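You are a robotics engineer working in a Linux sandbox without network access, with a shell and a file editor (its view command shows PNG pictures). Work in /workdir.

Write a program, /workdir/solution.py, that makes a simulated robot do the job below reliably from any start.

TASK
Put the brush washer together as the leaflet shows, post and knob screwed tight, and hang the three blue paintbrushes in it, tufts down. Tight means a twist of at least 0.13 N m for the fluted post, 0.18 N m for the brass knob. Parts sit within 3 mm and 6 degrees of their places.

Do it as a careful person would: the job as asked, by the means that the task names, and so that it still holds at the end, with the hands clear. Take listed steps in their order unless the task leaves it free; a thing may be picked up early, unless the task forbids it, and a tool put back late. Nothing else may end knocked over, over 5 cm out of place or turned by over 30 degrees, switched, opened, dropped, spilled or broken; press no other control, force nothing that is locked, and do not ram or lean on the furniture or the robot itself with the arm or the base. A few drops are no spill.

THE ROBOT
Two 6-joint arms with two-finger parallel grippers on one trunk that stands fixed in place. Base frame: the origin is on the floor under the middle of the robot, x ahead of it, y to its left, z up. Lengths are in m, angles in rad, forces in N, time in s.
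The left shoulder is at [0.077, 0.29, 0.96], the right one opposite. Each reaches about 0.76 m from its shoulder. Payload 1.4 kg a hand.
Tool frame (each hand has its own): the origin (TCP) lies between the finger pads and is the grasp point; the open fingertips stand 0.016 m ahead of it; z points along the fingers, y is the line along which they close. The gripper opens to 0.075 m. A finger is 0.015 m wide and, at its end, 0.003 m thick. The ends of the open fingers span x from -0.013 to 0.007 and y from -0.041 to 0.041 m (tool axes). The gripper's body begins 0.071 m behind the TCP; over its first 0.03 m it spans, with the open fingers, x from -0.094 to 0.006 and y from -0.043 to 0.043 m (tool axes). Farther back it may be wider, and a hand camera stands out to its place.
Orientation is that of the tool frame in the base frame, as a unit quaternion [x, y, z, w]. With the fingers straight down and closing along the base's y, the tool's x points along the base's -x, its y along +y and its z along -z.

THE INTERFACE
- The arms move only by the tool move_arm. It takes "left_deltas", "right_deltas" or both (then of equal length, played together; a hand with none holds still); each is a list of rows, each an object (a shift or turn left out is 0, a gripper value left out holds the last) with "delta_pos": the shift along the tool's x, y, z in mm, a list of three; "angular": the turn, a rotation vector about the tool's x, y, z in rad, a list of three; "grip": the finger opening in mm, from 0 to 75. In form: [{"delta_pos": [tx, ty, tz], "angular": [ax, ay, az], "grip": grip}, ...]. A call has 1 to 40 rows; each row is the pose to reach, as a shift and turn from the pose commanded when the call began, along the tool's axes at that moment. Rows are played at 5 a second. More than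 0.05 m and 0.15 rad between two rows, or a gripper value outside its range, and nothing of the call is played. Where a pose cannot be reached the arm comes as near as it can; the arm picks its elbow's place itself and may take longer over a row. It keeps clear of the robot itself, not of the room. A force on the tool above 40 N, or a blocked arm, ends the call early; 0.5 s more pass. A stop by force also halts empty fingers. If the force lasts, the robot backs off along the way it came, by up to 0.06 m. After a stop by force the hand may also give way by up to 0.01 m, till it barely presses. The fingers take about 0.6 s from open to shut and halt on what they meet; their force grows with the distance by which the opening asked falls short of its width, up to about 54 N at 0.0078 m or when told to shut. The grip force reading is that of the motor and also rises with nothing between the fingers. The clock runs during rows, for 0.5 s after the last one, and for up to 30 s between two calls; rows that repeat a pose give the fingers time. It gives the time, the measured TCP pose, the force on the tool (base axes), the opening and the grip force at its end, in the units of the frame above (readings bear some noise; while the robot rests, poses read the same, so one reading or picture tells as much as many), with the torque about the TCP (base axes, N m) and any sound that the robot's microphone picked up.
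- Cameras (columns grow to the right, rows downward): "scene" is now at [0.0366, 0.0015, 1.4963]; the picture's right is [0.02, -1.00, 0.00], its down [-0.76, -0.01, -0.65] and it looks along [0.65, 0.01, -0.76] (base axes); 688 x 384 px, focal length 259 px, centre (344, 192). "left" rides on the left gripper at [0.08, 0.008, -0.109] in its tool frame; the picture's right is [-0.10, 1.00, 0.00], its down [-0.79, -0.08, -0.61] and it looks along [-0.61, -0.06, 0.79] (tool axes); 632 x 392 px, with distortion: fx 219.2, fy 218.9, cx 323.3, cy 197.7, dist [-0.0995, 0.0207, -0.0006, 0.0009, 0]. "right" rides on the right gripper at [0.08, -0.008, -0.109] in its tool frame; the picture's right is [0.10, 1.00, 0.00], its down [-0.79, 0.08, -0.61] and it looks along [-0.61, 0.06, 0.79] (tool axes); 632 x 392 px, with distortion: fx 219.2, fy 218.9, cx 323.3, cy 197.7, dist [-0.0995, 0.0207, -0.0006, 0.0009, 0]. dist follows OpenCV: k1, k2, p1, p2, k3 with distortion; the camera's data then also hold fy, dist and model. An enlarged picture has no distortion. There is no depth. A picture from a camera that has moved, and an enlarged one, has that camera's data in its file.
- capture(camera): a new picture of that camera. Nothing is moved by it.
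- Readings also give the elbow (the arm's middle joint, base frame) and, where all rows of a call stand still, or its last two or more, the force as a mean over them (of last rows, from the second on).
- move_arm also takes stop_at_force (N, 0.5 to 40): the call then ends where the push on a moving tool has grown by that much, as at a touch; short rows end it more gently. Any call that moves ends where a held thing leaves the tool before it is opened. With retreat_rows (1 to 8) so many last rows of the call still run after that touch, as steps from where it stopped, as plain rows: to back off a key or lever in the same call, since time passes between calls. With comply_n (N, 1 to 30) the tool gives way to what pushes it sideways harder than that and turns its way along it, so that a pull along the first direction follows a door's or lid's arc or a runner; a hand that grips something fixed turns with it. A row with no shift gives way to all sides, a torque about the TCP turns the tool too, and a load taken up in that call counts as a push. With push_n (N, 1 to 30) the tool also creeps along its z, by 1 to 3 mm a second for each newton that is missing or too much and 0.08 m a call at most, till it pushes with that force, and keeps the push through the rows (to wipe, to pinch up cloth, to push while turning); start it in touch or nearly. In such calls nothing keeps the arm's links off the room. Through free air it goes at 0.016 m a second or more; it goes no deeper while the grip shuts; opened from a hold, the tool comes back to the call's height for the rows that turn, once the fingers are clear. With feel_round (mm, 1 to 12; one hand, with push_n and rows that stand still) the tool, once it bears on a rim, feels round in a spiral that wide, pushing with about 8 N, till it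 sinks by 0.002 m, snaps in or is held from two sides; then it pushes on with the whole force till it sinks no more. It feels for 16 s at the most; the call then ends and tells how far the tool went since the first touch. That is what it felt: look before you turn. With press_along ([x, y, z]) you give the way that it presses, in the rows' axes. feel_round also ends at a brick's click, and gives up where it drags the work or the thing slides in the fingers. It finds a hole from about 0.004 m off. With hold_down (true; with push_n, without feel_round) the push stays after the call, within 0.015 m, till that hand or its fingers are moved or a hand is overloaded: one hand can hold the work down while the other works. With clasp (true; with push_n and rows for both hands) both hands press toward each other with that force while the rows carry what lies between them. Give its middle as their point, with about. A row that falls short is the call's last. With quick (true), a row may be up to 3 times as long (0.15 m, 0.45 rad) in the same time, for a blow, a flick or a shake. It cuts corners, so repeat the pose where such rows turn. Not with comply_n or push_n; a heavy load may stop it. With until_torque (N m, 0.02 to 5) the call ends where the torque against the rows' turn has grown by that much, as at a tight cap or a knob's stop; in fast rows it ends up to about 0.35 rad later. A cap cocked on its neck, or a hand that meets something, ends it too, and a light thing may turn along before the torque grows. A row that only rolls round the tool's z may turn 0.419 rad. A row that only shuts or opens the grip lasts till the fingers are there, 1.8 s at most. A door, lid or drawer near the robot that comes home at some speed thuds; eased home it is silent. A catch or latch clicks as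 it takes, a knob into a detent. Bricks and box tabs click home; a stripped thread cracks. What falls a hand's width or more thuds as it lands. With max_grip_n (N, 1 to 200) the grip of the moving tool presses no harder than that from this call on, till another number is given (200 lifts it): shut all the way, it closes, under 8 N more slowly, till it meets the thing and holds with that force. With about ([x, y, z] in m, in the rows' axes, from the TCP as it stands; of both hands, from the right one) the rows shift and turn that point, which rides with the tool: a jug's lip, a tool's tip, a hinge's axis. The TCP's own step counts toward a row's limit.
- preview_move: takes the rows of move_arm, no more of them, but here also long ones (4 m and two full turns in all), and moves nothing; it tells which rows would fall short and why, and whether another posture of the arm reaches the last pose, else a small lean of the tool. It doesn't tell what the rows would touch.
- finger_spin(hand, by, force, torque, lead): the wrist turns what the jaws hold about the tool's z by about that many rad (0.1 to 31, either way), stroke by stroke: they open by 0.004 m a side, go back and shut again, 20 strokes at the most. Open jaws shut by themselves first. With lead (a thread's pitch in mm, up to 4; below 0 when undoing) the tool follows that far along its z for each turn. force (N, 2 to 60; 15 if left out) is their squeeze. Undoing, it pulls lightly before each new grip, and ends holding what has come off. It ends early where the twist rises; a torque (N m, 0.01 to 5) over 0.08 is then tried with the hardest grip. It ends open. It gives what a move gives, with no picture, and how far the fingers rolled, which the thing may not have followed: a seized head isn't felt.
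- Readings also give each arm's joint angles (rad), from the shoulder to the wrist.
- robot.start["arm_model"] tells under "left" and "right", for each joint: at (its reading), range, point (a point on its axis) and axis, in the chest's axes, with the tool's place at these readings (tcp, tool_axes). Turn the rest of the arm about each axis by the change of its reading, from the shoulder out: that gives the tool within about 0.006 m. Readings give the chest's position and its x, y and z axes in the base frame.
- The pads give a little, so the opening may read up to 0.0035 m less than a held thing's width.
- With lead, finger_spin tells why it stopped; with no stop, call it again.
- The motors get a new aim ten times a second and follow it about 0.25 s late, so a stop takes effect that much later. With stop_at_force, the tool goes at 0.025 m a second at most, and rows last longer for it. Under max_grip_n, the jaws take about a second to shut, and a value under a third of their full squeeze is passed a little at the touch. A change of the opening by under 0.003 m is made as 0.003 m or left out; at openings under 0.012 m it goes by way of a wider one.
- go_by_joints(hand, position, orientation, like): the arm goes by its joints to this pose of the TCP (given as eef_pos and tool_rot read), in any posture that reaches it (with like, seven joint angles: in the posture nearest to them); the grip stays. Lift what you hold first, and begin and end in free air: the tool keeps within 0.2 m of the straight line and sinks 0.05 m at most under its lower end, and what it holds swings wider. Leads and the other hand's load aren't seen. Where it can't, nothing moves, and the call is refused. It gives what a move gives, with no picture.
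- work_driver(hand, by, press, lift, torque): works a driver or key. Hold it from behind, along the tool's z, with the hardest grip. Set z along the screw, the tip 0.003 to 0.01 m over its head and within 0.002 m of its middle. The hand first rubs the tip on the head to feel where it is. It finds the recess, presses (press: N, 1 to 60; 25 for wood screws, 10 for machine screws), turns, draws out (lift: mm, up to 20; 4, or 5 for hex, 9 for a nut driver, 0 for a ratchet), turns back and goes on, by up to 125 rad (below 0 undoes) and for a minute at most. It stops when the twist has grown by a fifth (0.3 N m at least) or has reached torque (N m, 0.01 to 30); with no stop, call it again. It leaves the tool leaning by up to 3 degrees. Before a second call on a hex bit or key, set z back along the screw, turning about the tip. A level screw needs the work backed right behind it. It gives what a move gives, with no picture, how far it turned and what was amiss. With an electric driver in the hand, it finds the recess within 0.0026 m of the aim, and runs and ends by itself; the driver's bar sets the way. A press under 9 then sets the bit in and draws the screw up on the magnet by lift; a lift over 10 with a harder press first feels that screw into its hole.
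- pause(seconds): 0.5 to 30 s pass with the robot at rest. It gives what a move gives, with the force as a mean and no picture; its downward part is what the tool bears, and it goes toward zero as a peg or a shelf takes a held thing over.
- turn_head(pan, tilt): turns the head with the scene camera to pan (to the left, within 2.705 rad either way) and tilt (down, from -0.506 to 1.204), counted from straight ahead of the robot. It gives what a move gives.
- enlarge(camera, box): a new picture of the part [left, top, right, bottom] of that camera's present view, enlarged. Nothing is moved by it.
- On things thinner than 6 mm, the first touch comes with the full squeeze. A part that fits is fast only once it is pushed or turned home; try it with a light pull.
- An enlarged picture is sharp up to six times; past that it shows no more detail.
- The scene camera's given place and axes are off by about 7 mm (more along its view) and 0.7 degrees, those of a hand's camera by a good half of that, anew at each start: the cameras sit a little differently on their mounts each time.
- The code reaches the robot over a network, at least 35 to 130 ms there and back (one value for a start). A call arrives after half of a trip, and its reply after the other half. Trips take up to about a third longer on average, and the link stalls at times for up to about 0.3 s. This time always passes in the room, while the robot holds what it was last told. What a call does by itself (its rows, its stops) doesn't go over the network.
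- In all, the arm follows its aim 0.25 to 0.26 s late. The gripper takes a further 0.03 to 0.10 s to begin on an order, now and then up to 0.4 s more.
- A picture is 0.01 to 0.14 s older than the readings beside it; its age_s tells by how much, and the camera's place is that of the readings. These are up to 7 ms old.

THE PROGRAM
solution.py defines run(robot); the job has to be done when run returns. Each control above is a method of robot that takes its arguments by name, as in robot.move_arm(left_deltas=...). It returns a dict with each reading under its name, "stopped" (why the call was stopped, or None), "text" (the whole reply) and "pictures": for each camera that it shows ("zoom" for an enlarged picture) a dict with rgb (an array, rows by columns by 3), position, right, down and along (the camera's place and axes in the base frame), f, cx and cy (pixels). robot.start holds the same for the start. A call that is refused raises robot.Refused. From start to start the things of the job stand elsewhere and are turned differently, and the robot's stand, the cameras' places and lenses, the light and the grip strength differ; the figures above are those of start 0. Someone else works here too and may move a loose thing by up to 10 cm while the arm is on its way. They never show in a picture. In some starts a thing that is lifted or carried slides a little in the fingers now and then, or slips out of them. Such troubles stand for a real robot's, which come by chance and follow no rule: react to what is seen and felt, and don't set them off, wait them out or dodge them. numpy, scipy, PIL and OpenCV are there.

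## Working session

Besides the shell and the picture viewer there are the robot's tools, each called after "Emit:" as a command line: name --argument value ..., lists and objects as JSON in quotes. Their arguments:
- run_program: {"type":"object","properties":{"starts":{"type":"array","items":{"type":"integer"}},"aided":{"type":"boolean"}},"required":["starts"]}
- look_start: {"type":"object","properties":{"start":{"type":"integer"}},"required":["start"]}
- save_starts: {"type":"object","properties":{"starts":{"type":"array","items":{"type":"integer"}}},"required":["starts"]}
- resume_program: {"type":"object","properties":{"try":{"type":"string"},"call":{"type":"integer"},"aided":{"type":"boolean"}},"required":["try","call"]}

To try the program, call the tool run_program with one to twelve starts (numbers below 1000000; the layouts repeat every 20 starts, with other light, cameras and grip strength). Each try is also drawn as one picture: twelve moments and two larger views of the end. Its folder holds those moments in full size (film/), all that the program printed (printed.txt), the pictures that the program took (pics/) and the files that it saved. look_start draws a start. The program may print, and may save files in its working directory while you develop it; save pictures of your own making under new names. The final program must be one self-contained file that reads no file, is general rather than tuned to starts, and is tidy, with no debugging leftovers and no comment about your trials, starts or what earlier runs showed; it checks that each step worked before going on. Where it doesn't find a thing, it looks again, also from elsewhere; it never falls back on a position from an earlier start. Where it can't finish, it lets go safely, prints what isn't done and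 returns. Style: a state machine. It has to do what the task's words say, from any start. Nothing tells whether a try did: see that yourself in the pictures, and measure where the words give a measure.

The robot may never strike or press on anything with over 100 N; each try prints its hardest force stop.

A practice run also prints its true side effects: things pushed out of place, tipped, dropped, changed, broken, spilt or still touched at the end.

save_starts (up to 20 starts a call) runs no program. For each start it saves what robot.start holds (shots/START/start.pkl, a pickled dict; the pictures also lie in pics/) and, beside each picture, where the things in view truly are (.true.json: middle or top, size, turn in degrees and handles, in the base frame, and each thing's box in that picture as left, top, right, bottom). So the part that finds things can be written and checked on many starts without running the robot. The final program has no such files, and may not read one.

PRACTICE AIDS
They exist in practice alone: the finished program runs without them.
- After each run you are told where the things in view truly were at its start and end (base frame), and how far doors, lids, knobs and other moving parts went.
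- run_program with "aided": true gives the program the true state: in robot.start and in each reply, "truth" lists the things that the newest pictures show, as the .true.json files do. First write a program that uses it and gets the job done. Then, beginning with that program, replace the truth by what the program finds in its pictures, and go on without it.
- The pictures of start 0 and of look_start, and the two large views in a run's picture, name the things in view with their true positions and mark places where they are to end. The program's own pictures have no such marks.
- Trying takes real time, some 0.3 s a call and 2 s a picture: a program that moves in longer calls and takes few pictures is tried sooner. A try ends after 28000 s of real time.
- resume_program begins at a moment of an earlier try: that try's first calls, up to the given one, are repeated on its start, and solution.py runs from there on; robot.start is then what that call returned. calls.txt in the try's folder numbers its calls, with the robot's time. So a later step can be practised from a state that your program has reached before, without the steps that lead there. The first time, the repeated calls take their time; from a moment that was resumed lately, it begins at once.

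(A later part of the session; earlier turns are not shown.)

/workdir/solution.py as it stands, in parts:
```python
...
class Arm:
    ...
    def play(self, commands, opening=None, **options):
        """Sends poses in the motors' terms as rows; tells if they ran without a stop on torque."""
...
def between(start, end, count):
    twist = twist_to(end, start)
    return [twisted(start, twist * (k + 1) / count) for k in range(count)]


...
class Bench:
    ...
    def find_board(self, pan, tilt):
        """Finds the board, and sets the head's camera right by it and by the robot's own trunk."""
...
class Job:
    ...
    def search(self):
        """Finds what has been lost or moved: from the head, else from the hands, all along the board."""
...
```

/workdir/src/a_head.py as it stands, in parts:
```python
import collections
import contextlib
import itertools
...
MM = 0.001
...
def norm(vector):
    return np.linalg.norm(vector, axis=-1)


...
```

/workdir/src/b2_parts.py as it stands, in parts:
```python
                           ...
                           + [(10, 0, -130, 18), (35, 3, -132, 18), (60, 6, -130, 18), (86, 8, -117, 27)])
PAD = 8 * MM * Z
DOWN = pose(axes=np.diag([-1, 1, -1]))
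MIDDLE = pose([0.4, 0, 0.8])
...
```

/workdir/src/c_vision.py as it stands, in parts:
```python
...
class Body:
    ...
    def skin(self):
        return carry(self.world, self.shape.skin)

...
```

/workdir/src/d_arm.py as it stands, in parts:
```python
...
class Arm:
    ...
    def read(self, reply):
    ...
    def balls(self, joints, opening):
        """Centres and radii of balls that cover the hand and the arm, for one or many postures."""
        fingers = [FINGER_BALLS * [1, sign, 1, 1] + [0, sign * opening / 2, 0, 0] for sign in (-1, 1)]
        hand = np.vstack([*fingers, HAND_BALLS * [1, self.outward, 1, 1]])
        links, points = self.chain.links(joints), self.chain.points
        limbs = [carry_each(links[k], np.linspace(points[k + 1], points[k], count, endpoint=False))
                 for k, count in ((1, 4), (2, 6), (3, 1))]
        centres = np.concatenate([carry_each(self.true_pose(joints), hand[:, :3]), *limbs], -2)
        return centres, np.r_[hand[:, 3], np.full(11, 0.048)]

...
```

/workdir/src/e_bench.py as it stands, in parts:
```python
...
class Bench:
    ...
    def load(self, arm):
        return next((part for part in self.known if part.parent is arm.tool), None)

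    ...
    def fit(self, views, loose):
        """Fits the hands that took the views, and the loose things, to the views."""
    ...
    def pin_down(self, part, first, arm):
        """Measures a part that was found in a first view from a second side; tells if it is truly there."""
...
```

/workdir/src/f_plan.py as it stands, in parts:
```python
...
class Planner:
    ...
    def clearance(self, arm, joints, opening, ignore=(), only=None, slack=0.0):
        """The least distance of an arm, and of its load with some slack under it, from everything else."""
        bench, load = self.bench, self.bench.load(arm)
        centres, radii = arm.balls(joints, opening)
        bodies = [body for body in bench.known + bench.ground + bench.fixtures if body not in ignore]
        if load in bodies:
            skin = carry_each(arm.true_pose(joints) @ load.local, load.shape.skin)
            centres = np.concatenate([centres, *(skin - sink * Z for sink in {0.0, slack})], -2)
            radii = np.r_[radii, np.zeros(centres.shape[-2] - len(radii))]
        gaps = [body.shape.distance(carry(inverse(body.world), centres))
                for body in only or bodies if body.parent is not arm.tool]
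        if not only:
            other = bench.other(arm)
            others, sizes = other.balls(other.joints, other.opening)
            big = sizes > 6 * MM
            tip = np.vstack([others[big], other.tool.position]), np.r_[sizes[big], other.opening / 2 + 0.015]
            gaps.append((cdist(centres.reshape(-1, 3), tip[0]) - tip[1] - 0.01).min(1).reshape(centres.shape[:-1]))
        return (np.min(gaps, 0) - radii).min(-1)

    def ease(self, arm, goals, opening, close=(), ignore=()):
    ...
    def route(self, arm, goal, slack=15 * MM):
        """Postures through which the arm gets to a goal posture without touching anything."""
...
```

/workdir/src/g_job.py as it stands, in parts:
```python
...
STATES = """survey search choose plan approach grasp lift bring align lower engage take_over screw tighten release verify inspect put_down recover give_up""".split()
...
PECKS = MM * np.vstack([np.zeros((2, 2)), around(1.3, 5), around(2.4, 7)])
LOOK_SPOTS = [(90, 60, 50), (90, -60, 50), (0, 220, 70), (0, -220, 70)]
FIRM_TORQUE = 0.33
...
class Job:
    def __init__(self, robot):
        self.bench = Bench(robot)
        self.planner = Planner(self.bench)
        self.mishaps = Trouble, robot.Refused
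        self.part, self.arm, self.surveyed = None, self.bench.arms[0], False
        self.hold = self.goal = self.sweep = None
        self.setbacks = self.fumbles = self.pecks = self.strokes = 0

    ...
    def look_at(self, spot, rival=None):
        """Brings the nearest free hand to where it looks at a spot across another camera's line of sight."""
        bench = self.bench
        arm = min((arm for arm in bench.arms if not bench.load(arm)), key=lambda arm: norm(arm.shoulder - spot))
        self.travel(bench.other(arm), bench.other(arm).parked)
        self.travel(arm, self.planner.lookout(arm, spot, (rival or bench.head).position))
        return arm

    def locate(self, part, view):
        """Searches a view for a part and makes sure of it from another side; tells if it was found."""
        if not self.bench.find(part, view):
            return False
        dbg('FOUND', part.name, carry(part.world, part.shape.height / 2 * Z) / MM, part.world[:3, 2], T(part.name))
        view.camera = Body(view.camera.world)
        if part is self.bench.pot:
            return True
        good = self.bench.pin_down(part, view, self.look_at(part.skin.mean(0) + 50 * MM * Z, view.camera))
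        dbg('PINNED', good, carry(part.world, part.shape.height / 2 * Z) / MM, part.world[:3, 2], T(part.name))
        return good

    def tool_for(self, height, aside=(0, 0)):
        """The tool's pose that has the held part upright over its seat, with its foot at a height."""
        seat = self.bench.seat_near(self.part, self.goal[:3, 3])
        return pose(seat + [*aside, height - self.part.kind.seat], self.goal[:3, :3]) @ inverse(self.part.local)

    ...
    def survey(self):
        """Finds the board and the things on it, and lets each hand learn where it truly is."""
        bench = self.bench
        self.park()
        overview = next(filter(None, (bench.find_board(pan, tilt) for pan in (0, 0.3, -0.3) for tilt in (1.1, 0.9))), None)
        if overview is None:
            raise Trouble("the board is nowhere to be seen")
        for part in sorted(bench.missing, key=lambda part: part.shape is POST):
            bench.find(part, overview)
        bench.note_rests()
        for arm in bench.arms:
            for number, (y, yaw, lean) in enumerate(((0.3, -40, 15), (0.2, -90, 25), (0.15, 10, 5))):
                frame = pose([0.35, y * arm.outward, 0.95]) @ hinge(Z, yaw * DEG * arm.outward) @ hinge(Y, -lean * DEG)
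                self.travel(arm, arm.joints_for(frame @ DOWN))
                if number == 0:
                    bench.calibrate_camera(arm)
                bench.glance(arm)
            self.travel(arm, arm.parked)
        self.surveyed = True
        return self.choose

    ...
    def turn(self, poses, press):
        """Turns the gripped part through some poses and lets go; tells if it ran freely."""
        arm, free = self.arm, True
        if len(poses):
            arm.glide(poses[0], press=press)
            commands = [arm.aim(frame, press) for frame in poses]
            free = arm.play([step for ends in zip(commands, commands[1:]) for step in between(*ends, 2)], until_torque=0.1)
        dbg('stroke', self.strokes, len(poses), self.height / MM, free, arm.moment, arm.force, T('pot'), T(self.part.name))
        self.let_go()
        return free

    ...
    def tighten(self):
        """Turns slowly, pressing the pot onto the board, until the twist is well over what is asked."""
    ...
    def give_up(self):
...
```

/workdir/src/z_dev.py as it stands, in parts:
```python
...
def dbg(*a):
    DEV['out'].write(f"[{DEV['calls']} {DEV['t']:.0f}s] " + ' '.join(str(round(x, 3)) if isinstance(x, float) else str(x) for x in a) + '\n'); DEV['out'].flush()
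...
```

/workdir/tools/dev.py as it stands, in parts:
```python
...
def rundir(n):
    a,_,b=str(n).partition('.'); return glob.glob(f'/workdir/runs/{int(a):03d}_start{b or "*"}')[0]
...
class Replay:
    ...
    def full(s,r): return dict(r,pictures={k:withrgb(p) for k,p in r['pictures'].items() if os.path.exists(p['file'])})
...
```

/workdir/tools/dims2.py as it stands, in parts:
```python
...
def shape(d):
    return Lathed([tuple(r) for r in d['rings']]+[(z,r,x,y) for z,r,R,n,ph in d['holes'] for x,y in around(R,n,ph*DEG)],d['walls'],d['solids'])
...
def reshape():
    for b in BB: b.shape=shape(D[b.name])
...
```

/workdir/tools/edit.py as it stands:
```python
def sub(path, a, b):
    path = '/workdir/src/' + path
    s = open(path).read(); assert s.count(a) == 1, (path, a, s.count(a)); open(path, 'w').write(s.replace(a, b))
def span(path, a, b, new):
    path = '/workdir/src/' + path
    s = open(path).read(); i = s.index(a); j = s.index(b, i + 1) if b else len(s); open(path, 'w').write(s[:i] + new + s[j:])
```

```bash
cd /workdir && cat src/e_bench.py src/z_dev.py; cat tools/edit.py tools/brief.sh; ls runs | tail -30
```

```text
# ---------------------------------------------------------------------------------------------
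# The bench: what is known about the things, and the looks that keep it up to date
# ---------------------------------------------------------------------------------------------

SPINS = hinge(Z, np.arange(36) * 10 * DEG)
ON_BOARD = spread((2, 2, 0.05), (0.05, 0.05, 3))
AT_REST = spread((2.5, 2.5, 0.3), (0.3, 0.3, 3))
ON_SEAT = spread((0.5, 0.5, 2), 2)
ON_THREAD = spread((0.1, 0.1, 1.5), 0.3)
ANYHOW = spread(3, 5)


class Part(Body):
    def __init__(self, kind):
        super().__init__(np.eye(4), kind.shape, name=kind.name)
        self.kind, self.done = kind, False

    def stances(self, tilt):
        """The poses about the part's mark that have its axis tilted so, and the mark's height at rest."""
        step = min(3 * MM / (0.35 * self.shape.height), 10 * DEG)
        turns = hinge(Z, np.linspace(0, 2 * np.pi, 1 + int(2 * np.pi * np.sin(tilt) / step), endpoint=False))
        stances = turns @ hinge(Y, tilt) @ pose(-self.kind.mark * Z)
        heights = (self.shape.solids[:, :2] - self.kind.mark) * np.cos(tilt) - self.shape.solids[:, 3:] * np.sin(tilt)
        return stances, -heights.min()


class Bench:
    def __init__(self, robot):
        self.robot = robot
        self.arms = [Arm(robot, side) for side in ("left", "right")]
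        self.head = Body(np.eye(4), name="scene")
        self.pot, *self.parts = (Part(kind) for kind in KINDS)
        self.disc, self.brushes = self.parts[2], self.parts[4:]
        self.trunk, self.board = Body(np.eye(4), TRUNK, name="trunk"), Body(np.eye(4), BOARD, name="board")
        self.fixtures = [self.trunk, *(Body(np.eye(4), shape, self.board) for shape in (LEAFLET_ZONE, WALLS))]
        self.table, self.rests = Body(np.eye(4), TABLE, self.board), []
        self.known = []

    def other(self, arm):
        return self.arms[arm is self.arms[0]]

    def load(self, arm):
        return next((part for part in self.known if part.parent is arm.tool), None)

    def forget(self, part):
        part.put(part.world)
        part.done = False
        self.known = [body for body in self.known if not body.rides_on(part)]

    def admit(self, part):
        self.known += [body for body in (self.pot, *self.parts) if body.rides_on(part)]

    @property
    def missing(self):
        return [part for part in (self.pot, *self.parts) if part not in self.known]

    @property
    def ground(self):
        return [self.board, self.table, *self.rests]

    @property
    def stack(self):
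        """The pot and what is mounted on it."""
        return [body for body in self.known if body.rides_on(self.pot)]

    @property
    def blockers(self):
        hands = [body for arm in self.arms for body in (arm.tool, *arm.fingers)]
        return [self.board, self.trunk, *self.known, *hands]

    def seats(self, part):
        """The free places at which a part belongs, the farthest from the brushes' arm first."""
        brushes = np.mean([brush.position for brush in self.brushes], 0)
        shoulder = min((arm.shoulder for arm in self.arms), key=lambda point: norm(point - brushes))
        facing = rot(Z * angle_about(Z, X, shoulder - self.pot.position))
        spots = [self.pot.position]
        if part in self.brushes:
            hung = [brush.position for brush in self.brushes if brush.parent is self.pot and brush is not part]
            spots = [hole for hole in carry(self.disc.world, np.c_[HOLES, np.zeros(3)] * MM)
                     if all(norm((hole - tip)[:2]) > 25 * MM for tip in hung)]
        return [pose([*spot[:2], self.pot.position[2] + part.kind.seat], facing)
                for spot in sorted(spots, key=lambda spot: -norm(spot - shoulder))]

    def seat_near(self, part, point):
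        return min((seat[:3, 3] for seat in self.seats(part)), key=lambda spot: norm(spot - point))

    def off_seat(self, part):
        """How far the middle of a part lies from where it belongs."""
        half = part.shape.height / 2 * Z
        return carry(part.world, half) - half - self.seat_near(part, part.position)

    def seated(self, part):
        return norm(self.off_seat(part) * [0.6, 0.6, 1]) < 3 * MM and slant(part.world) < 6 * DEG

    def mount(self, part):
        """Notes that a part now stands upright on the stack."""
        seat = self.seat_near(part, part.position)
        axes = rot(turn_between(part.world[:3, 2], Z)) @ part.world[:3, :3]
        part.put(pose([*seat[:2], max(part.position[2], seat[2])], axes), self.pot)

    def capture(self, camera):
        return View(self.robot.capture(camera=camera.name)["pictures"][camera.name], camera)

    def _detail(self, camera, low, high):
        corners = [int(round(value)) for value in (*low, *high)]
        return self.robot.enlarge(camera=camera.name, box=corners)["pictures"]["zoom"]

    def enlarge(self, wide, points):
        """A close view of some points, from the camera of a wide view."""
        pixels = wide.project(points).clip(0, wide.size)
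        half = np.clip(0.55 * np.ptp(pixels, axis=0) + 6, wide.size / 12, wide.size / 2)
        middle = np.clip((pixels.min(0) + pixels.max(0)) / 2, half, wide.size - half)
        return View(self._detail(wide.camera, middle - half, middle + half), wide.camera)

    def overview(self):
        """One sharp view of the board and what is round it, pieced together from enlarged ones."""
        wide = self.capture(self.head)
        pixels = wide.project(carry(self.board.world, np.array(box((-200, 230), (-520, 520), (0, 90))) * MM))
        tile = wide.size // 4
        counts = np.ceil(np.ptp(pixels, axis=0) / tile).astype(int).clip(1, 4)
        first = ((pixels.min(0) + pixels.max(0) - counts * tile) // 2).clip(0, wide.size - counts * tile)
        rows = [[self._detail(self.head, first + tile * (column, row), first + tile * (column + 1, row + 1))
                 for column in range(counts[0])] for row in range(counts[1])]
        rgb = np.vstack([np.hstack([piece["rgb"] for piece in row]) for row in rows])
        return View({**rows[0][0], "rgb": rgb}, self.head)

    def find_board(self, pan, tilt):
        """Finds the board, and sets the head's camera right by it and by the robot's own trunk."""
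        self.robot.turn_head(pan=pan, tilt=tilt)
        picture = self.robot.capture(camera="scene")["pictures"]["scene"]
        self.head.local = camera_pose(picture)
        wide, pair = View(picture, self.head), [self.board, self.trunk]
        stances, spots = hinge(Z, np.arange(-25, 26) * DEG), lattice((250, 650), (-250, 250), [BOARD_TOP], 6)
        for self.board.local in Search(wide, []).best(BOARD, stances, spots, 1):
            loose = {self.head: spread(10, 0.8), self.board: spread((12, 12, 1), (0.02, 0.02, 1))}
            if Fit([wide], pair, loose, pair).support[self.board] > 0.6:
                overview = self.overview()
                Fit([wide, overview], pair, {frame: covariance / 4 for frame, covariance in loose.items()}, pair)
                return overview
        return None

    def _tinted(self, view, kind, spots):
        """Those spots at which a view shows the colour of a kind of part, and not a known part of that kind."""
        ground = carry(self.board.world, lattice((-150, 150), (-410, 410), [0], 10))
        ground = ground[view.shows(view.project(ground))]
        shades = np.log(view.smooth + 1) @ kind.tint[0]
        shades -= np.median(shades[view.cells(ground)] if len(ground) else shades)
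        for twin in self.known:
            if twin.shape is kind.shape:
                cv2.fillConvexPoly(shades, cv2.convexHull(np.int32(view.cells(twin.skin))[::-1].T.copy()), -9)
        ring = around(kind.spot, 5) @ view.camera.world[:3, :2].T
        return spots[np.median(shades[view.cells(spots[:, None] + ring)], 1) > kind.tint[1]]

    def find(self, part, view):
        """Searches a view for a part, first as it would rest and then at any tilt, and on other things."""
        search = Search(view, self.blockers)
        resting = [(tilt, 8.5 * (part in self.brushes)) for tilt in part.kind.tilts]
        fallen = [(tilt, 8) for tilt in range(15, 180, 15)] + [(tilt, 46) for tilt in (0, 15, 90)]
        for lies, covariance in ((resting, AT_REST), (fallen, ANYHOW)):
            starts = []
            for tilt, rise in lies:
                stances, height = part.stances(tilt * DEG)
                spots = carry(self.board.world, lattice((-200, 260), (-620, 620), [height / MM + rise], 2))
                starts += search.best(part.shape, stances, search.lively(self._tinted(view, part.kind, spots)), 4)
            self.admit(part)
            if self.choose_pose([view], part, starts + self.seats(part), covariance):
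                if self.disc.rides_on(part):
                    self.find_holes([view])
                return True
            self.forget(part)
        return False

    def note_rests(self):
        """Notes the little blocks that the brushes are laid out on."""
        spots = [carry(brush.world, along * MM * Z) for brush in self.brushes if brush in self.known
                 for along in (40, 128)]
        self.rests = [Body(pose([x, y, self.board.position[2]]), REST) for x, y, _ in spots]

    def check_places(self, overview):
        """Forgets the loose things that a view from the head no longer shows where they were."""
        fit = self.fit([overview], {self.head: spread(0.5, 0.05), self.pot: ON_BOARD})
        for part in [part for part in self.known if part.parent is None]:
            if fit.seen[part] > 8 and fit.support[part] < 0.5:
                self.forget(part)

    def find_holes(self, views):
        """Finds how the disc is turned; once it is mounted, the whole stack turns with it."""
        body = self.disc.parent or self.disc
        self.choose_pose(views, body, body.local @ SPINS, spread((0.3, 0.3, 0.05), (0.05, 0.05, 4)))

    def choose_pose(self, views, body, starts, covariance):
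        """Fits a body from several poses and keeps the best, or the first of equals; tells if it is good."""
        riders = [other for other in self.known if other.rides_on(body)]
        results = [(0.0, False, body.local)]
        for number, body.local in enumerate(starts):
            fit = Fit(views, riders, {body: covariance}, self.blockers, rounds=(1, 0.3, 0))
            whole = sum(len(outline(view, body, [body])[0]) for view in views)
            good = fit.support[body] > 0.55 and fit.merit[body] > 0.1 * whole + 3
            results.append((sum(fit.merit.values()) + 2 * (number == 0), good, body.local, fit.support[body], whole))
        dbg('   choose', body.name, ' '.join(f'{r[0]:.0f}/{r[3]:.2f}/{r[4]}' for r in results[1:]))
        _, good, body.local = max(results, key=lambda result: result[0])[:3]
        return good

    def calibrate_camera(self, arm):
        """Finds how the hand's camera sits on its mount from the outlines of the fingers."""
        wide = self.capture(arm.camera)
        Fit([wide], arm.fingers, {arm.camera: spread(5, 0.3)}, arm.fingers)
        points = np.vstack([outline(wide, finger, [])[0] for finger in arm.fingers])
        Fit([wide, self.enlarge(wide, points)], arm.fingers, {arm.camera: spread(2, 0.3)}, arm.fingers)

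    def fit(self, views, loose):
        """Fits the hands that took the views, and the loose things, to the views."""
        arms = [arm for arm in self.arms if any(view.camera is arm.camera for view in views)]
        fingers = [finger for arm in arms for finger in arm.fingers if len(arms) > 1]
        bodies = [self.board] + [body for body in self.known if body.parent in (None, self.pot) or body in loose]
        fit = Fit(views, bodies + fingers, {**{arm.tool: arm.forecast() for arm in arms}, **loose}, self.blockers)
        for arm in arms:
            if sum(fit.seen[body] * (fit.support[body] - 0.4) for body in bodies) > 5:
                arm.learn(fit.covariance[arm.tool])
            arm.tool.local = arm.true_pose(arm.joints)
        return fit

    def glance(self, arm):
        """Takes a wide view from a hand and learns from it where that hand is."""
        wide = self.capture(arm.camera)
        self.fit([wide], {})
        return wide

    def views(self, arms, focus):
        """A wide view from each of some hands, and then a close view of some points from each."""
        wides = [self.glance(arm) for arm in arms]
        return wides + [self.enlarge(wide, focus) for wide in wides]

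    def expect(self, fit, part):
        """Gives a part up as lost if a fit should have met it and has not."""
        if fit.seen[part] > 12 and fit.support[part] < 0.38:
            self.forget(part)
            raise Trouble(f"the {part.name} is not where it was")

    def measure(self, views, loose):
        fit = self.fit(views, loose)
        for part in reversed(loose):
            self.expect(fit, part)

    def pin_down(self, part, first, arm):
        """Measures a part that was found in a first view from a second side; tells if it is truly there."""
        slides = pose(np.outer(sorted(range(-12, 7), key=abs), 9 * MM * unit(part.position - first.camera.position)))
        views = self.views([arm], np.vstack(carry_each(slides[:5], part.skin)))
        self.choose_pose([first, *views], part, slides @ part.local, ANYHOW)
        self.fit([first, *views], {part: ANYHOW})
        second = Fit(views, [part], {part: spread(0.3, 0.3)}, self.blockers)
        if second.seen[part] > 12 and second.support[part] < 0.45:
            self.forget(part)
            return False
        off = self.off_seat(part)
        if self.seated(part) or (part.kind.torque and norm(off[:2]) < 3 * MM and abs(off[2]) < 10 * MM):
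            self.mount(part)
            part.done = not part.kind.torque
        return True




# ---- development harness ----
import pickle, os, sys, time, traceback, io
np.set_printoptions(precision=2, suppress=True, linewidth=200)
DEV = dict(calls=0, log=[], truth={}, views=[], out=None, t=0.0)
def dbg(*a):
    DEV['out'].write(f"[{DEV['calls']} {DEV['t']:.0f}s] " + ' '.join(str(round(x, 3)) if isinstance(x, float) else str(x) for x in a) + '\n'); DEV['out'].flush()
def tw(t): return np.round(np.r_[t[:3] / MM, t[3:] / DEG], 1)
def T(n): return [(*t['centre'], t['yaw'], t['tilt']) for t in DEV['truth'] if t['name'].endswith(n)]
class Spy:
    def __init__(s, robot): s.robot = robot; s.start = robot.start; s.Refused = robot.Refused; s.note('start', {}, robot.start)
    def note(s, name, kw, r):
        DEV['t'] = r.get('time', DEV['t'])
        if r.get('truth'): DEV['truth'] = r['truth']
        r = dict(r); r['pictures'] = {k: {a: b for a, b in p.items() if a != 'rgb'} for k, p in r.get('pictures', {}).items()}
        DEV['log'].append((name, kw, r))
    def __getattr__(s, name):
        def call(**kw):
            DEV['calls'] += 1
            try: r = getattr(s.robot, name)(**kw)
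            except s.Refused as e:
                dbg('REFUSED', name, e); DEV['log'].append((name, kw, str(e))); raise
            s.note(name, kw, r)
            if r.get('stopped'): dbg('STOP', r['stopped'])
            extra = {k: v for k, v in r.items() if not k.startswith(('left_', 'right_', 'chest', 'head')) and 'joints allow' not in k and 'stopped in' not in k and 'of its own' not in k and k not in ('stopped', 'text', 'time', 'pictures', 'truth', 'taken')}
            if extra and name != 'preview_move': dbg('EXTRA', name, extra)
            return r
        return call
_fit = Fit.__init__
def _fit_spy(s, views, bodies, loose, blockers, *a, **k):
    before = {f: f.local for f in loose}; t = time.time()
    _fit(s, views, bodies, loose, blockers, *a, **k); t = time.time() - t
    if OPT.get('fits', 1): dbg('   fit', [v.number for v in views], ' '.join(f"{f.name or 'tool'}{tw(twist_to(f.local, before[f]))}" for f in loose), ' '.join(f"{b.name[:3]}:{s.support[b]:.2f}/{s.seen[b]}" for b in bodies if s.seen[b]), f'{t:.1f}s')
    for v in views: v.state = (v.camera.world, [(b.shape, b.world, b in bodies) for b in dict.fromkeys([*bodies, *blockers])])
Fit.__init__ = _fit_spy
_view = View.__init__
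class Stub: pass
def _view_spy(s, picture, camera):
    _view(s, picture, camera); s.number = DEV['calls']; s.stub = Stub(); s.stub.__dict__.update(number=s.number, pic={k: v for k, v in picture.items() if k != 'rgb'}, state=(camera.world, []))
    DEV['views'].append(s.stub)
View.__init__ = _view_spy
View.state = property(lambda s: s.stub.state, lambda s, v: setattr(s.stub, 'state', v))
def _named():
    d = {k: v for k, v in globals().items() if isinstance(v, (Lathed, Faceted)) or (isinstance(v, type) and v.__module__ == Body.__module__)}
    d.update({f'F{k}': v for k, v in FINGERS.items()}); d.update({f'K{k.name}': k for k in KINDS}); return d
def save(obj, path):
    ids = {id(v): k for k, v in _named().items()}
    class P(pickle.Pickler):
        def persistent_id(s, o): return 'robot' if isinstance(o, Spy) else 'none' if isinstance(o, View) else 'refused' if getattr(o, '__name__', '') == 'Refused' else ids.get(id(o))
    with open(path, 'wb') as f: P(f).dump(obj)
def load(path, robot=None):
    d = _named(); d['robot'] = robot; d['none'] = None; d['refused'] = getattr(robot, 'Refused', None)
    class U(pickle.Unpickler):
        def persistent_load(s, k): return d[k]
    return U(open(path, 'rb')).load()
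def _wrap(name):
    f = getattr(Job, name)
    def g(s):
        dbg('STATE', name, s.part.name if s.part else ''); save(s, f"st/{DEV['calls']:04d}_{name}.pkl")
        if OPT.get('until') == (name, s.part.name if s.part else ''): raise SystemExit
        try: return f(s)
        except Trouble as e: dbg('TROUBLE', name, e); raise
    g.__name__ = name; setattr(Job, name, g)
for _n in STATES: _wrap(_n)
_run = run
def run(robot):
    os.makedirs('st', exist_ok=True); DEV['out'] = open('dbg.txt', 'w'); spy = Spy(robot)
    try:
        if OPT.get('resume'):
            job = load(OPT['resume'], spy)
            for arm in job.bench.arms:
                if arm.side + '_eef_pos' in robot.start: arm.read(robot.start)
            if OPT.get('script'): OPT['script'](job)
            else: job.run(getattr(job, OPT['resume'].split('/')[-1][5:-4]))
        else: _run(spy)
    except SystemExit: pass
    except Exception: dbg(traceback.format_exc()[-700:]); print(traceback.format_exc()[-80:])
    finally:
        pickle.dump(DEV['log'], open('log.pkl', 'wb')); save(DEV['views'], 'views.pkl')
def sub(path, a, b):
    path = '/workdir/src/' + path
    s = open(path).read(); assert s.count(a) == 1, (path, a, s.count(a)); open(path, 'w').write(s.replace(a, b))
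def span(path, a, b, new):
    path = '/workdir/src/' + path
    s = open(path).read(); i = s.index(a); j = s.index(b, i + 1) if b else len(s); open(path, 'w').write(s[:i] + new + s[j:])
#!/bin/bash
for d in /workdir/runs/$1*; do echo $d; grep -v '   fit' $d/dbg.txt | grep -v 'STATE\|choose\| down\| held \| goal\|gripped\|stroke .* True' | sed 's/\[([^]]*)\]//g; s/  */ /g; s/ \[\]//g' | cut -c1-${3:-170} | head -${2:-70}; done
018_start15
018_start8
018_start9
019_start21
019_start22
019_start25
019_start26
019_start27
019_start29
019_start30
019_start31
019_start33
019_start34
019_start35
019_start36
020_start21
021_start21
022_start21
023_start20
023_start23
023_start24
023_start28
023_start29
023_start32
023_start34
023_start37
023_start38
023_start39
023_start51
023_start55
```

```bash
cd /workdir && grep -v '   fit' runs/023_start24/dbg.txt | grep -B12 -A14 'TROUBLE' | cut -c1-200 | head -60; echo ------; grep -v '   fit' runs/023_start37/dbg.txt | grep -B8 -A10 'TROUBLE' | cut -c1-420 | head -60; cat tools/dev.py
```

```text
[29 66s] STATE choose 
[29 66s] STATE plan sieve
[29 66s] plan sieve right 0.998 lean 20.0
[30 69s] STATE approach sieve
[33 76s] STATE grasp sieve
[38 83s] gripped 0.0201 [0.7 0.2 0.3]
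[38 83s] STATE lift sieve
[41 85s]    choose sieve 117/0.91/316 115/0.92/316 115/0.91/316 114/0.92/316 114/0.91/316 17/0.43/301
[41 85s] held 0.0201 [-2.  -0.  -1.7  0.1 -0.  -0. ] 0.914
[41 85s] STATE bring sieve
[41 85s] goal 0.543
[42 88s] STOP stopped in row 6 (right hand): the held thing left the tool; the commanded pose is now the measured one
[42 88s] TROUBLE bring the right arm stopped in row 6 (right hand): the held thing left the tool; the commanded pose is now the measured one
[42 88s] STATE recover sieve
[45 91s] STATE search sieve
[53 98s]    choose sieve 52/1.00/72 3/0.37/59 0/0.36/68 -2/0.24/59 6/0.49/69
[53 98s] FOUND sieve [306.04 137.84 753.02] [ 0. -0.  1.] [(0.306, 0.138, 0.753, -145.0, 0)]
[56 107s]    choose sieve 163/0.96/268 162/0.97/268 161/0.96/268 22/0.42/263 9/0.47/290 5/0.34/260 8/0.43/278 13/0.41/222 0/0.00/253 9/0.41/197 0/0.00/243 10/0.41/166 0/0.00/242 10/0.43/166 16/0.58/11
[56 107s] PINNED True [305.95 137.98 753.02] [-0.  0.  1.] [(0.306, 0.138, 0.753, -145.0, 0)]
[56 107s] STATE choose sieve
[56 107s] STATE plan sieve
[57 116s] plan sieve left 0.997 lean 20.0
[58 118s] STATE approach sieve
[61 123s] STATE grasp sieve
[67 131s] gripped 0.0207 [ 0.7 -0.3  0.7]
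[67 131s] STATE lift sieve
[70 133s]    choose sieve 140/0.94/312 137/0.95/312 138/0.95/312 139/0.95/312 138/0.95/312 41/0.51/307
--
[553 1090s] down [-0.91  0.89  6.23] 0.282 [0.3 0.  1.3] [ 0.3 -1.6 -3.1 -0.4  0.1  0. ]
[554 1091s] down [0.52 0.43 2.08] 0.376 [ 0.7 -0.3 -0.1] [-0.7 -1.5 -2.9 -0.3  0.3  0.1]
[555 1092s] down [0.32 0.42 0.28] 0.33 [-0.3 -0.4  1.1] [-0.7 -1.7 -5.1 -0.5  0.4  0.1]
[556 1094s] down [0.76 0.73 0.11] 0.564 [-0.7 -0.1  3.4] [-1.3 -2.1 -8.9 -0.6  0.7  0.1]
[560 1094s]    choose brush 131/0.90/362 129/0.91/362 129/0.90/363 129/0.90/363 45/0.52/352 53/0.57/344
[560 1094s] held 0.0146 [ 0.5  0.4  0.9 -0.1 -0.4  0.1] 0.887
[560 1094s] lowered [1.06 1.49 0.32] 0.515
[560 1094s] STATE release brush
[563 1100s] STATE verify brush
[567 1100s] seated brush [0.35 1.27 0.31] 0.088 [(0.367, 0.007, 0.767, -94.0, 0)] [(0.359, -0.164, 0.758, -90.0, 90), (0.368, 0.042, 0.868, -110.0, 0), (0.359, -0.314, 0.758, -90.0, 90)]
[567 1100s] STATE choose brush
[567 1100s] STATE plan brush
[568 1108s] TROUBLE plan the right arm has no clear way
[568 1108s] STATE recover brush
[571 1119s] STATE search brush
[579 1125s] STATE choose brush
[579 1125s] STATE plan brush
[579 1125s] plan brush right 0.759 lean 65.0
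[580 1128s] STATE approach brush
[583 1131s] STATE grasp brush
[589 1139s] gripped 0.0146 [-0.2  0.3  1.3]
[589 1139s] STATE lift brush
[592 1141s]    choose brush 75/0.86/206 69/0.86/201 72/0.85/207 46/0.66/207 72/0.86/207 69/0.86/200
[592 1141s] held 0.0146 [-1.   1.1 -0.  -0.3 -1.1  0.6] 0.854
[592 1141s] STATE bring brush
[592 1141s] goal 0.993
[598 1154s]    choose brush 90/0.89/356 92/0.91/356 89/0.90/356 78/0.76/356 55/0.70/356 52/0.67/356
------
[306 571s] held 0.0226 [-0.5 -0.1 -0.5  0.2  0.1 -0.1] 0.943
[306 571s] lowered [ 0.75 -0.6  -0.12] 0.224
[306 571s] STATE release disc
[309 579s] STATE verify disc
[313 579s] seated disc [ 0.1  -0.18 -0.2 ] 0.07 [(0.37, -0.043, 0.767, -94.0, 0)] [(0.37, -0.044, 0.853, -50.0, 0)]
[313 579s] STATE choose disc
[313 579s] STATE plan knob
[314 583s] EXTRA move_arm {'right hand out of reach, approached as far as the arm can': "row 8 (row 8: the arm would meet the robot's body; short by 0.004 m and 0.017 rad)"}
[314 583s] TROUBLE plan the right arm fell short
[314 583s] STATE recover knob
[317 586s] STATE search knob
[326 597s] STATE choose knob
[326 597s] STATE plan knob
[326 597s] plan knob left 0.989 lean 20.0
[327 600s] STATE approach knob
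[330 604s] STATE grasp knob
[335 611s] gripped 0.0272 [-0.1  0.3  0.7]
[335 611s] STATE lift knob
[338 613s]    choose knob 50/0.98/149 9/0.41/128 9/0.48/108 8/0.43/126 0/0.36/125 48/0.98/149
import sys, os, glob, json
sys.dont_write_bytecode=True
OPT={}
_core=sorted(glob.glob('/workdir/src/[a-h]_*.py')+['/workdir/src/b2_parts.py'],key=lambda f:f.replace('b2_','b~'))
for _f in _core+['/workdir/src/z_dev.py']: exec(compile(open(_f).read(),_f,'exec'))
DEV['out']=sys.stdout
def rundir(n):
    a,_,b=str(n).partition('.'); return glob.glob(f'/workdir/runs/{int(a):03d}_start{b or "*"}')[0]
def grid(ims,cols):
    h=max(i.shape[0] for i in ims); w=max(i.shape[1] for i in ims); M=np.zeros((h*((len(ims)+cols-1)//cols),w*cols,3),np.uint8)
    for k,i in enumerate(ims): r,c=divmod(k,cols); M[r*h:r*h+i.shape[0],c*w:c*w+i.shape[1]]=i
    return M
def readlog(n):
    d=rundir(n); log=pickle.load(open(d+'/log.pkl','rb'))
    files=sorted([f for f in glob.glob(d+'/pics/*.png')],key=lambda f:int(os.path.basename(f).split('_')[0]))
    need=[p for _,_,r in log[1:] if isinstance(r,dict) for p in r['pictures'].values()]
    for p,f in zip(need,files[len(files)-len(need):]): p['file']=f
    for k,p in log[0][2]['pictures'].items(): p['file']=f'{d}/pics/000_{k}.png'
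    return log
def withrgb(p): return dict(p,rgb=cv2.imread(p['file'])[...,::-1])
def draw(v,bodies,blockers,sc=1,flip=False,text='',gamma=1):
    im=cv2.resize(np.ascontiguousarray((255*(v.rgb[...,::-1]/255)**gamma).astype(np.uint8)),None,fx=sc,fy=sc,interpolation=cv2.INTER_CUBIC if sc>1 else cv2.INTER_AREA)
    for k,b in enumerate(bodies):
        for u in (outline(v,b,blockers)[1]+0.5)*sc-0.5:
            cv2.circle(im,(int(round(u[0]*4)),int(round(u[1]*4))),3,[(0,0,255),(0,255,0),(255,0,255),(0,255,255)][k%4],-1,cv2.LINE_AA,2)
    if flip: im=np.ascontiguousarray(im[::-1,::-1])
    cv2.putText(im,text,(3,14),0,0.5,(0,255,255),1)
    return im
class Replay:
    class Refused(Exception): pass
    def __init__(s,n,at=0):
        s.log=readlog(n); s.at=at; s.start=s.full(s.log[0][2])
    def full(s,r): return dict(r,pictures={k:withrgb(p) for k,p in r['pictures'].items() if os.path.exists(p['file'])})
    def __getattr__(s,name):
        def call(**kw):
            s.at+=1
            if s.at>=len(s.log) or s.log[s.at][0]!=name: print('DIVERGED',s.at,name); raise SystemExit
            r=s.log[s.at][2]
            if isinstance(r,str): raise s.Refused(r)
            return s.full(r)
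        return call
```

```bash
cd /workdir && cat > /tmp/r1.py <<'EOF'
exec(open('/workdir/tools/dev.py').read())
d=rundir('23.24')
print([f for f in sorted(os.listdir(d+'/st')) if f[:3]=='056' or f[:3]=='057'])
job=load(d+'/st/0568_recover.pkl'); b=job.bench; p=job.planner
arm=b.arms[1]; print(job.arm.side, arm.joints, arm.parked, arm.tool.world)
print('limits',arm.chain.limits)
for body in b.known+b.ground+b.fixtures:
    print(body.name, p.clearance(arm,arm.joints,arm.opening,only=[body]))
print('all',p.clearance(arm,arm.joints,arm.opening))
for t in np.linspace(0,1,11):
    q=arm.joints+(arm.parked-arm.joints)*t
    print(round(t,1),[(body.name,round(float(p.clearance(arm,q,arm.opening,only=[body]))*1000)) for body in b.known+b.ground+b.fixtures if p.clearance(arm,q,arm.opening,only=[body])<0.03])
d=rundir('23.37')
job=load(d+'/st/0313_plan.pkl'); b=job.bench; p=job.planner
arm=b.arms[1]; print(job.arm.side, arm.joints, arm.parked, arm.tool.world)
way=p.route(arm,arm.parked); print(way)
job2=load(d+'/st/0314_recover.pkl'); a2=job2.bench.arms[1]; print(a2.joints, a2.tool.world)
for body in b.fixtures: print(body.name, p.clearance(a2,a2.joints,a2.opening,only=[body]))
c,r=a2.balls(a2.joints,a2.opening); print(np.c_[c,r][-27:]*1000)
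EOF
python3 /tmp/r1.py
```

```text
['0560_release.pkl', '0563_verify.pkl', '0567_choose.pkl', '0567_plan.pkl', '0568_recover.pkl', '0571_search.pkl', '0579_choose.pkl', '0579_plan.pkl']
right [1.19 0.48 1.91 0.21 2.63 0.96] [-0.68 -0.04  1.79  1.4   1.57  0.02] [[-0.43  0.09  0.9   0.34]
 [ 0.03  1.   -0.09  0.04]
 [-0.9  -0.01 -0.43  0.88]
 [ 0.    0.    0.    1.  ]]
limits [[-2.58 -0.9   0.44 -1.54  0.03 -2.06]
 [ 3.02  2.06  3.05  1.54  3.11  2.06]]
pot 0.07631641456526467
disc 0.01443402292648806
knob 0.008436737949322738
brush 0.009460599694515605
brush 0.28281273194655343
brush 0.20993584847688918
post 0.018113121779241296
sieve 0.0836670114151599
board 0.08190038142904546
 0.09390038142904546
 0.27909313946461567
 0.2834967496780011
 0.30422823989931885
 0.35282576987279285
 0.21409428545045228
 0.21791413197221793
trunk 0.010266921504793466
 0.21204621488905187
 0.35371991476813724
all 0.008436737949322738
0.0 [('disc', 14), ('knob', 8), ('brush', 9), ('post', 18), ('trunk', 10)]
0.1 [('disc', 14), ('knob', 0), ('brush', 0), ('post', 9)]
0.2 []
0.3 []
0.4 []
0.5 []
0.6 []
0.7 []
0.8 []
0.9 []
1.0 []
left [ 0.88 -0.46  2.61  0.03  1.58  0.1 ] [-0.68 -0.04  1.79  1.4   1.57  0.02] [[-0.46 -0.7   0.55  0.26]
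 [-0.35  0.71  0.61 -0.06]
 [-0.82  0.09 -0.57  0.94]
 [ 0.    0.    0.    1.  ]]
[array([ 0.56, -0.85,  2.43,  1.1 ,  1.74,  0.21]), array([-0.68, -0.02,  1.62,  1.49,  1.57,  0.02]), array([-0.68, -0.04,  1.79,  1.4 ,  1.57,  0.02])]
[ 0.67 -0.7   2.5   0.69  1.67  0.15] [[-0.71 -0.44  0.55  0.23]
 [-0.34  0.9   0.28 -0.17]
 [-0.62  0.02 -0.78  0.95]
 [ 0.    0.    0.    1.  ]]
trunk 0.06480398485794264
 0.33534793901044957
 0.263243008244935
[[ 229.13 -149.29 1056.7    27.  ]
 [ 240.54 -172.64 1056.26   27.  ]
 [ 251.96 -196.   1055.82   27.  ]
 [ 207.12 -159.68 1037.51   27.  ]
 [ 218.53 -183.03 1037.06   27.  ]
 [ 229.95 -206.39 1036.62   27.  ]
 [ 185.11 -170.07 1018.31   27.  ]
 [ 196.53 -193.43 1017.86   27.  ]
 [ 207.94 -216.78 1017.42   27.  ]
 [ 195.18 -195.14 1073.63   40.  ]
 [ 173.15 -206.51 1105.02   44.  ]
 [ 230.81 -177.91 1083.19   22.  ]
 [ 153.38 -215.   1043.49   18.  ]
 [ 135.84 -226.65 1029.53   18.  ]
 [ 120.51 -237.16 1012.42   18.  ]
 [ 110.09 -243.98  986.08   27.  ]
 [ -57.91 -393.52 1161.62   48.  ]
 [ -24.53 -367.   1111.21   48.  ]
 [   8.85 -340.49 1060.81   48.  ]
 [  42.23 -313.98 1010.4    48.  ]
 [ 139.61 -236.65 1165.11   48.  ]
 [ 106.69 -262.79 1164.53   48.  ]
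 [  73.77 -288.94 1163.95   48.  ]
 [  40.85 -315.08 1163.36   48.  ]
 [   7.93 -341.23 1162.78   48.  ]
 [ -24.99 -367.37 1162.2    48.  ]
 [ 199.46 -189.06 1130.56   48.  ]]
```

```bash
cd /workdir && cp -r src old/src_d && cat tools/plan0.py && cat > /tmp/e1.py <<'EOF'
exec(open('/workdir/tools/edit.py').read())
sub('b2_parts.py', 'PAD = 8 * MM * Z\n', 'LIMB_RADIUS = 48 * MM\nSHOULDER_RADIUS = 40 * MM\nPAD = 8 * MM * Z\n')
sub('d_arm.py', 'np.full(11, 0.048)]', 'np.full(11, LIMB_RADIUS)]')
sub('f_plan.py', '''reshape(centres.shape[:-1]))
''', '''reshape(centres.shape[:-1]))
            gaps.append(np.where(radii < LIMB_RADIUS, norm(centres - arm.shoulder) - SHOULDER_RADIUS, np.inf))
''')
sub('e_bench.py', ', good, body.local, fit.support[body], whole))', ', good, body.local))')
span('e_bench.py', "        dbg('   choose'", "        return good", "        dbg('   choose', body.name, ' '.join(f'{r[0]:.0f}/{int(r[1])}' for r in results[1:]))\n        _, good, body.local = max(results, key=lambda result: result[0])\n")
span('g_job.py', "        good = self.bench.pin_down", "\n    def tool_for", "        return self.bench.pin_down(part, view, self.look_at(part.skin.mean(0) + 50 * MM * Z, view.camera))\n")
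s=open('/workdir/src/g_job.py').read(); line=[l for l in s.split('\n') if l.startswith('STATES')][0]
sub('g_job.py', line+'\n', '')
sub('z_dev.py', 'for _n in STATES', line+'\nfor _n in STATES')
EOF
python3 /tmp/e1.py && awk 'length>120 && !/dbg\(/ {print FILENAME": "FNR": "length}' src/[a-g]_*.py src/b2_parts.py
```

```text
exec(open('/workdir/tools/dev.py').read())
POTS={0:(.52,-.045),1:(.47,-.095),13:(.47,-.095),2:(.42,.005),18:(.42,.005),3:(.47,.055),4:(.37,.005),5:(.37,-.045),17:(.37,-.045),6:(.37,.055),7:(.37,.105),11:(.37,.105),8:(.37,-.095),9:(.47,.105),19:(.47,.105),10:(.47,-.045),12:(.42,.055),14:(.52,.005),15:(.52,-.095),16:(.42,.105)}
def fake(n):
    class R: start=pickle.load(open(f'/workdir/shots/{n}/start.pkl','rb')); Refused=Exception
    s=Bench(R); T=[t for c in ('scene','left','right') for t in json.load(open(f'/workdir/shots/{n}/pics/000_{c}.true.json'))['things']]
    s.pot.local=pose([*POTS[n],0.742]); s.board.local=shifted(s.pot.local,[-0.03,0,0])
    for part in s.parts[:4]:
        t=[t for t in T if part.name in t['name'].split()]
        part.local=pose([*t[0]['centre'][:2],0.742]) if t else pose(s.pot.position+[-0.08,0.31,0]) if part.name=='post' else pose(s.pot.position+[0.1,0.15,0])
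    for part,y in zip(s.parts[4:],(-0.17,-0.245,-0.32)): part.local=pose(s.pot.position+[-0.096,y,0.0163],rot(Y*90*DEG))
    s.known=[s.pot,*s.parts]; s.note_rests()
    for a in s.arms: a.joints=a.parked; a.tool.local=a.true_pose(a.joints)
    return s,Planner(s)
lean=lambda h: round(np.arctan2(-h[2,0],-h[2,2])/DEG)
show=lambda g: f'{g.arm.side[0]}{max(g.ease,-1):.2f}@{lean(g.hold)}'
if sys.argv[0].endswith('plan0.py'):
  for n in map(int,sys.argv[1:]):
    b,p=fake(n); out=[]; t=time.time()
    for part in b.parts[:4]:
        out.append(f'{part.name} '+show(p.grasp(part))); part.put(b.seats(part)[0],b.pot)
        if part.kind.torque: out.append(str([len(p.stroke(a,part,np.array([hold_pose(part.kind,l*DEG) for l in (0,10,20,30)]),36)) for a in b.arms]))
    print(n,' | '.join(out),f'{time.time()-t:.1f}s'); out=[]
    keep=[x.world for x in b.parts[4:]]; a=b.arms[1]
    d=a.chain.points[0]-b.pot.position; toward=np.arctan2(d[1],d[0])
    for yaw in (0,30,60,90):
        b.parts[2].local=pose(b.parts[2].local[:3,3],rot(Z*(toward+yaw*DEG))); o=[]
        for x,k in zip(b.parts[4:],keep): x.put(k)
        for part in b.parts[4:]: o.append(show(p.grasp(part))); part.put(b.seats(part)[0],b.pot)
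        out.append(f'{yaw}: '+' '.join(o))
    print('    ',' | '.join(out),f'{time.time()-t:.1f}s')
src/g_job.py: 131: 123
src/g_job.py: 278: 123
```

```bash
cd /workdir && cat > /tmp/e2.py <<'EOF'
exec(open('/workdir/tools/edit.py').read())
sub('g_job.py', '''        overview = next(filter(None, (bench.find_board(pan, tilt) for pan in (0, 0.3, -0.3) for tilt in (1.1, 0.9))), None)
''', '''        overview = next(filter(None, itertools.starmap(bench.find_board, HEAD_TURNS)), None)
''')
sub('g_job.py', 'LOOK_SPOTS = [', 'HEAD_TURNS = list(itertools.product((0, 0.3, -0.3), (1.1, 0.9)))\nLOOK_SPOTS = [')
sub('g_job.py', '''            free = arm.play([step for ends in zip(commands, commands[1:]) for step in between(*ends, 2)], until_torque=0.1)
''', '''            steps = [step for ends in zip(commands, commands[1:]) for step in between(*ends, 2)]
            free = arm.play(steps, until_torque=0.1)
''')
sub('g_job.py', 'self.mishaps = Trouble, robot.Refused', 'self.mishaps = Trouble, robot.Refused, ValueError')
sub('a_head.py', 'import collections\n', '''"""Puts the brush washer together (pot, sieve, post, disc, knob) and hangs three brushes in it.

The things are found and measured by fitting their outlines to the edges in the pictures. The same
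fits tell where the hands truly are, which the motors' readings give only roughly. The state machine
`Job` at the end of the file takes each part through these states:

    choose > plan > approach > grasp > lift > bring > align > lower > release > verify

The post and the knob go from lower to release by way of engage > take_over > screw > tighten.
A state that finds something amiss leads to recover and search, and at last to give_up.
"""

import collections
''')
EOF
python3 /tmp/e2.py
cat > tools/build.sh <<'EOF'
#!/bin/bash
# build.sh 'OPT dict' [extra files]   |   build.sh final
cd /workdir
CORE=$(ls src/[a-h]_*.py src/b2_parts.py | sed 's/b2_/b~/' | LC_ALL=C sort | sed 's/b~/b2_/')
if [ "$1" = final ]; then cat $CORE | grep -v '^ *dbg(' > solution.py; else
O="$1"; shift; { cat $CORE; echo; echo "OPT = dict($O)"; cat src/z_dev.py "$@"; } > solution.py; fi
python3 -m py_compile solution.py
EOF
tools/build.sh final && wc solution.py && grep -n 'dbg\|T(\|truth\|open(' solution.py | head; python3 -m pyflakes solution.py 2>&1 | head; python3 -m pycodestyle --max-line-length=120 solution.py 2>&1 | head -20; (python3 tools/plan0.py 4 5 6 > /tmp/p1.txt &  python3 tools/plan0.py 7 8 2 > /tmp/p2.txt; wait); cat /tmp/p1.txt /tmp/p2.txt
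```

```text
 1659  9827 83222 solution.py
python3.13: No module named pyflakes
python3.13: No module named pycodestyle
4 sieve r1.00@20 | post l0.98@20 | [23, 23] | disc l1.00@20 | knob l0.36@0 | [23, 23] 5.1s
     0: r0.73@70 r0.73@65 r0.76@65 | 30: r0.71@70 r0.74@70 r0.76@65 | 60: r0.46@65 r0.74@70 r0.76@65 | 90: r0.71@70 r0.74@70 r0.76@65 12.5s
5 sieve l0.99@20 | post l0.98@20 | [23, 23] | disc l0.99@20 | knob l0.99@20 | [23, 23] 5.0s
     0: r0.73@70 r0.75@65 r0.73@70 | 30: r0.71@70 r0.76@65 r0.73@70 | 60: r0.45@65 r0.76@65 r0.73@70 | 90: r0.71@70 r0.76@65 r0.73@70 12.2s
6 sieve r1.00@20 | post l0.99@20 | [24, 23] | disc l0.99@20 | knob l0.99@20 | [24, 23] 4.6s
     0: r0.73@70 r0.73@70 r0.75@65 | 30: r0.71@70 r0.73@70 r0.75@65 | 60: r0.43@65 r0.73@70 r0.75@65 | 90: r0.71@70 r0.73@70 r0.75@65 11.7s
7 sieve l0.97@20 | post l0.99@20 | [24, 23] | disc l0.99@20 | knob l0.99@20 | [24, 17] 4.0s
     0: r0.70@75 r0.73@70 r0.74@70 | 30: r0.69@75 r0.73@70 r0.74@70 | 60: l0.43@85 r0.73@70 r0.74@70 | 90: r0.69@75 r0.73@70 r0.74@70 10.5s
8 sieve r1.00@20 | post l0.99@20 | [22, 23] | disc l1.00@20 | knob l0.99@20 | [16, 23] 4.7s
     0: r0.75@65 r0.75@65 r0.72@70 | 30: r0.74@65 r0.75@65 r0.72@70 | 60: r0.46@65 r0.75@65 r0.71@70 | 90: r0.74@65 r0.75@65 r0.72@70 11.5s
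2 sieve l1.00@20 | post l0.99@20 | [23, 23] | disc l1.00@20 | knob l0.99@20 | [23, 23] 4.4s
     0: r0.70@75 r0.70@75 r0.71@75 | 30: r0.66@75 r0.71@75 r0.71@75 | 60: r0.42@75 r0.71@75 r0.71@75 | 90: r0.66@75 r0.71@75 r0.71@75 11.5s
```

```bash
cd /workdir && cat > tools/lint.py <<'EOF'
import ast, re, collections
src=open('/workdir/solution.py').read(); tree=ast.parse(src)
words=collections.Counter(n.id for n in ast.walk(tree) if isinstance(n,ast.Name) and isinstance(n.ctx,ast.Load))
words+=collections.Counter(n.attr for n in ast.walk(tree) if isinstance(n,ast.Attribute) and isinstance(n.ctx,ast.Load))
for n in ast.walk(tree):
    if isinstance(n,(ast.FunctionDef,ast.ClassDef)) and not words[n.name] and not n.name.startswith('__'): print('unused def',n.name)
    if isinstance(n,ast.Attribute) and isinstance(n.ctx,ast.Store) and not words[n.attr]: print('unused attr',n.attr,n.lineno)
    if isinstance(n,ast.FunctionDef):
        loads={m.id for m in ast.walk(n) if isinstance(m,ast.Name) and isinstance(m.ctx,ast.Load)}
        for m in ast.walk(n):
            if isinstance(m,ast.Name) and isinstance(m.ctx,ast.Store) and m.id not in loads and m.id!='_': print('unused local',n.name,m.id)
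        for a in n.args.args:
            if a.arg not in loads and a.arg!='self': print('unused arg',n.name,a.arg)
for n in tree.body:
    if isinstance(n,ast.Assign):
        for m in ast.walk(n.targets[0]):
            if isinstance(m,ast.Name) and not words[m.id]: print('unused global',m.id)
    if isinstance(n,(ast.Import,ast.ImportFrom)):
        for a in n.names:
            if not words[a.asname or a.name]: print('unused import',a.name)
import builtins, symtable
top=symtable.symtable(src,'s','exec'); g={s.get_name() for s in top.get_symbols() if s.is_assigned() or s.is_imported() or s.is_namespace()}
def walk(t):
    for s in t.get_symbols():
        if s.is_global() and s.get_name() not in g and not hasattr(builtins,s.get_name()): print('undefined',t.get_name(),s.get_name())
    for c in t.get_children(): walk(c)
walk(top)
lines=src.split('\n')
for i,l in enumerate(lines):
    if len(l)>120 or l!=l.rstrip(): print('line',i+1,len(l))
    if l.startswith('# -----') and not lines[i-1].startswith('#') and not(lines[i-1]==''==lines[i-2] and lines[i-3]!=''): print('blank lines before header',i+1)
if re.search(r'\n{4}',src): print('too many blank lines')
EOF
python3 tools/lint.py
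```

```text
unused arg edges eye
blank lines before header 313
```

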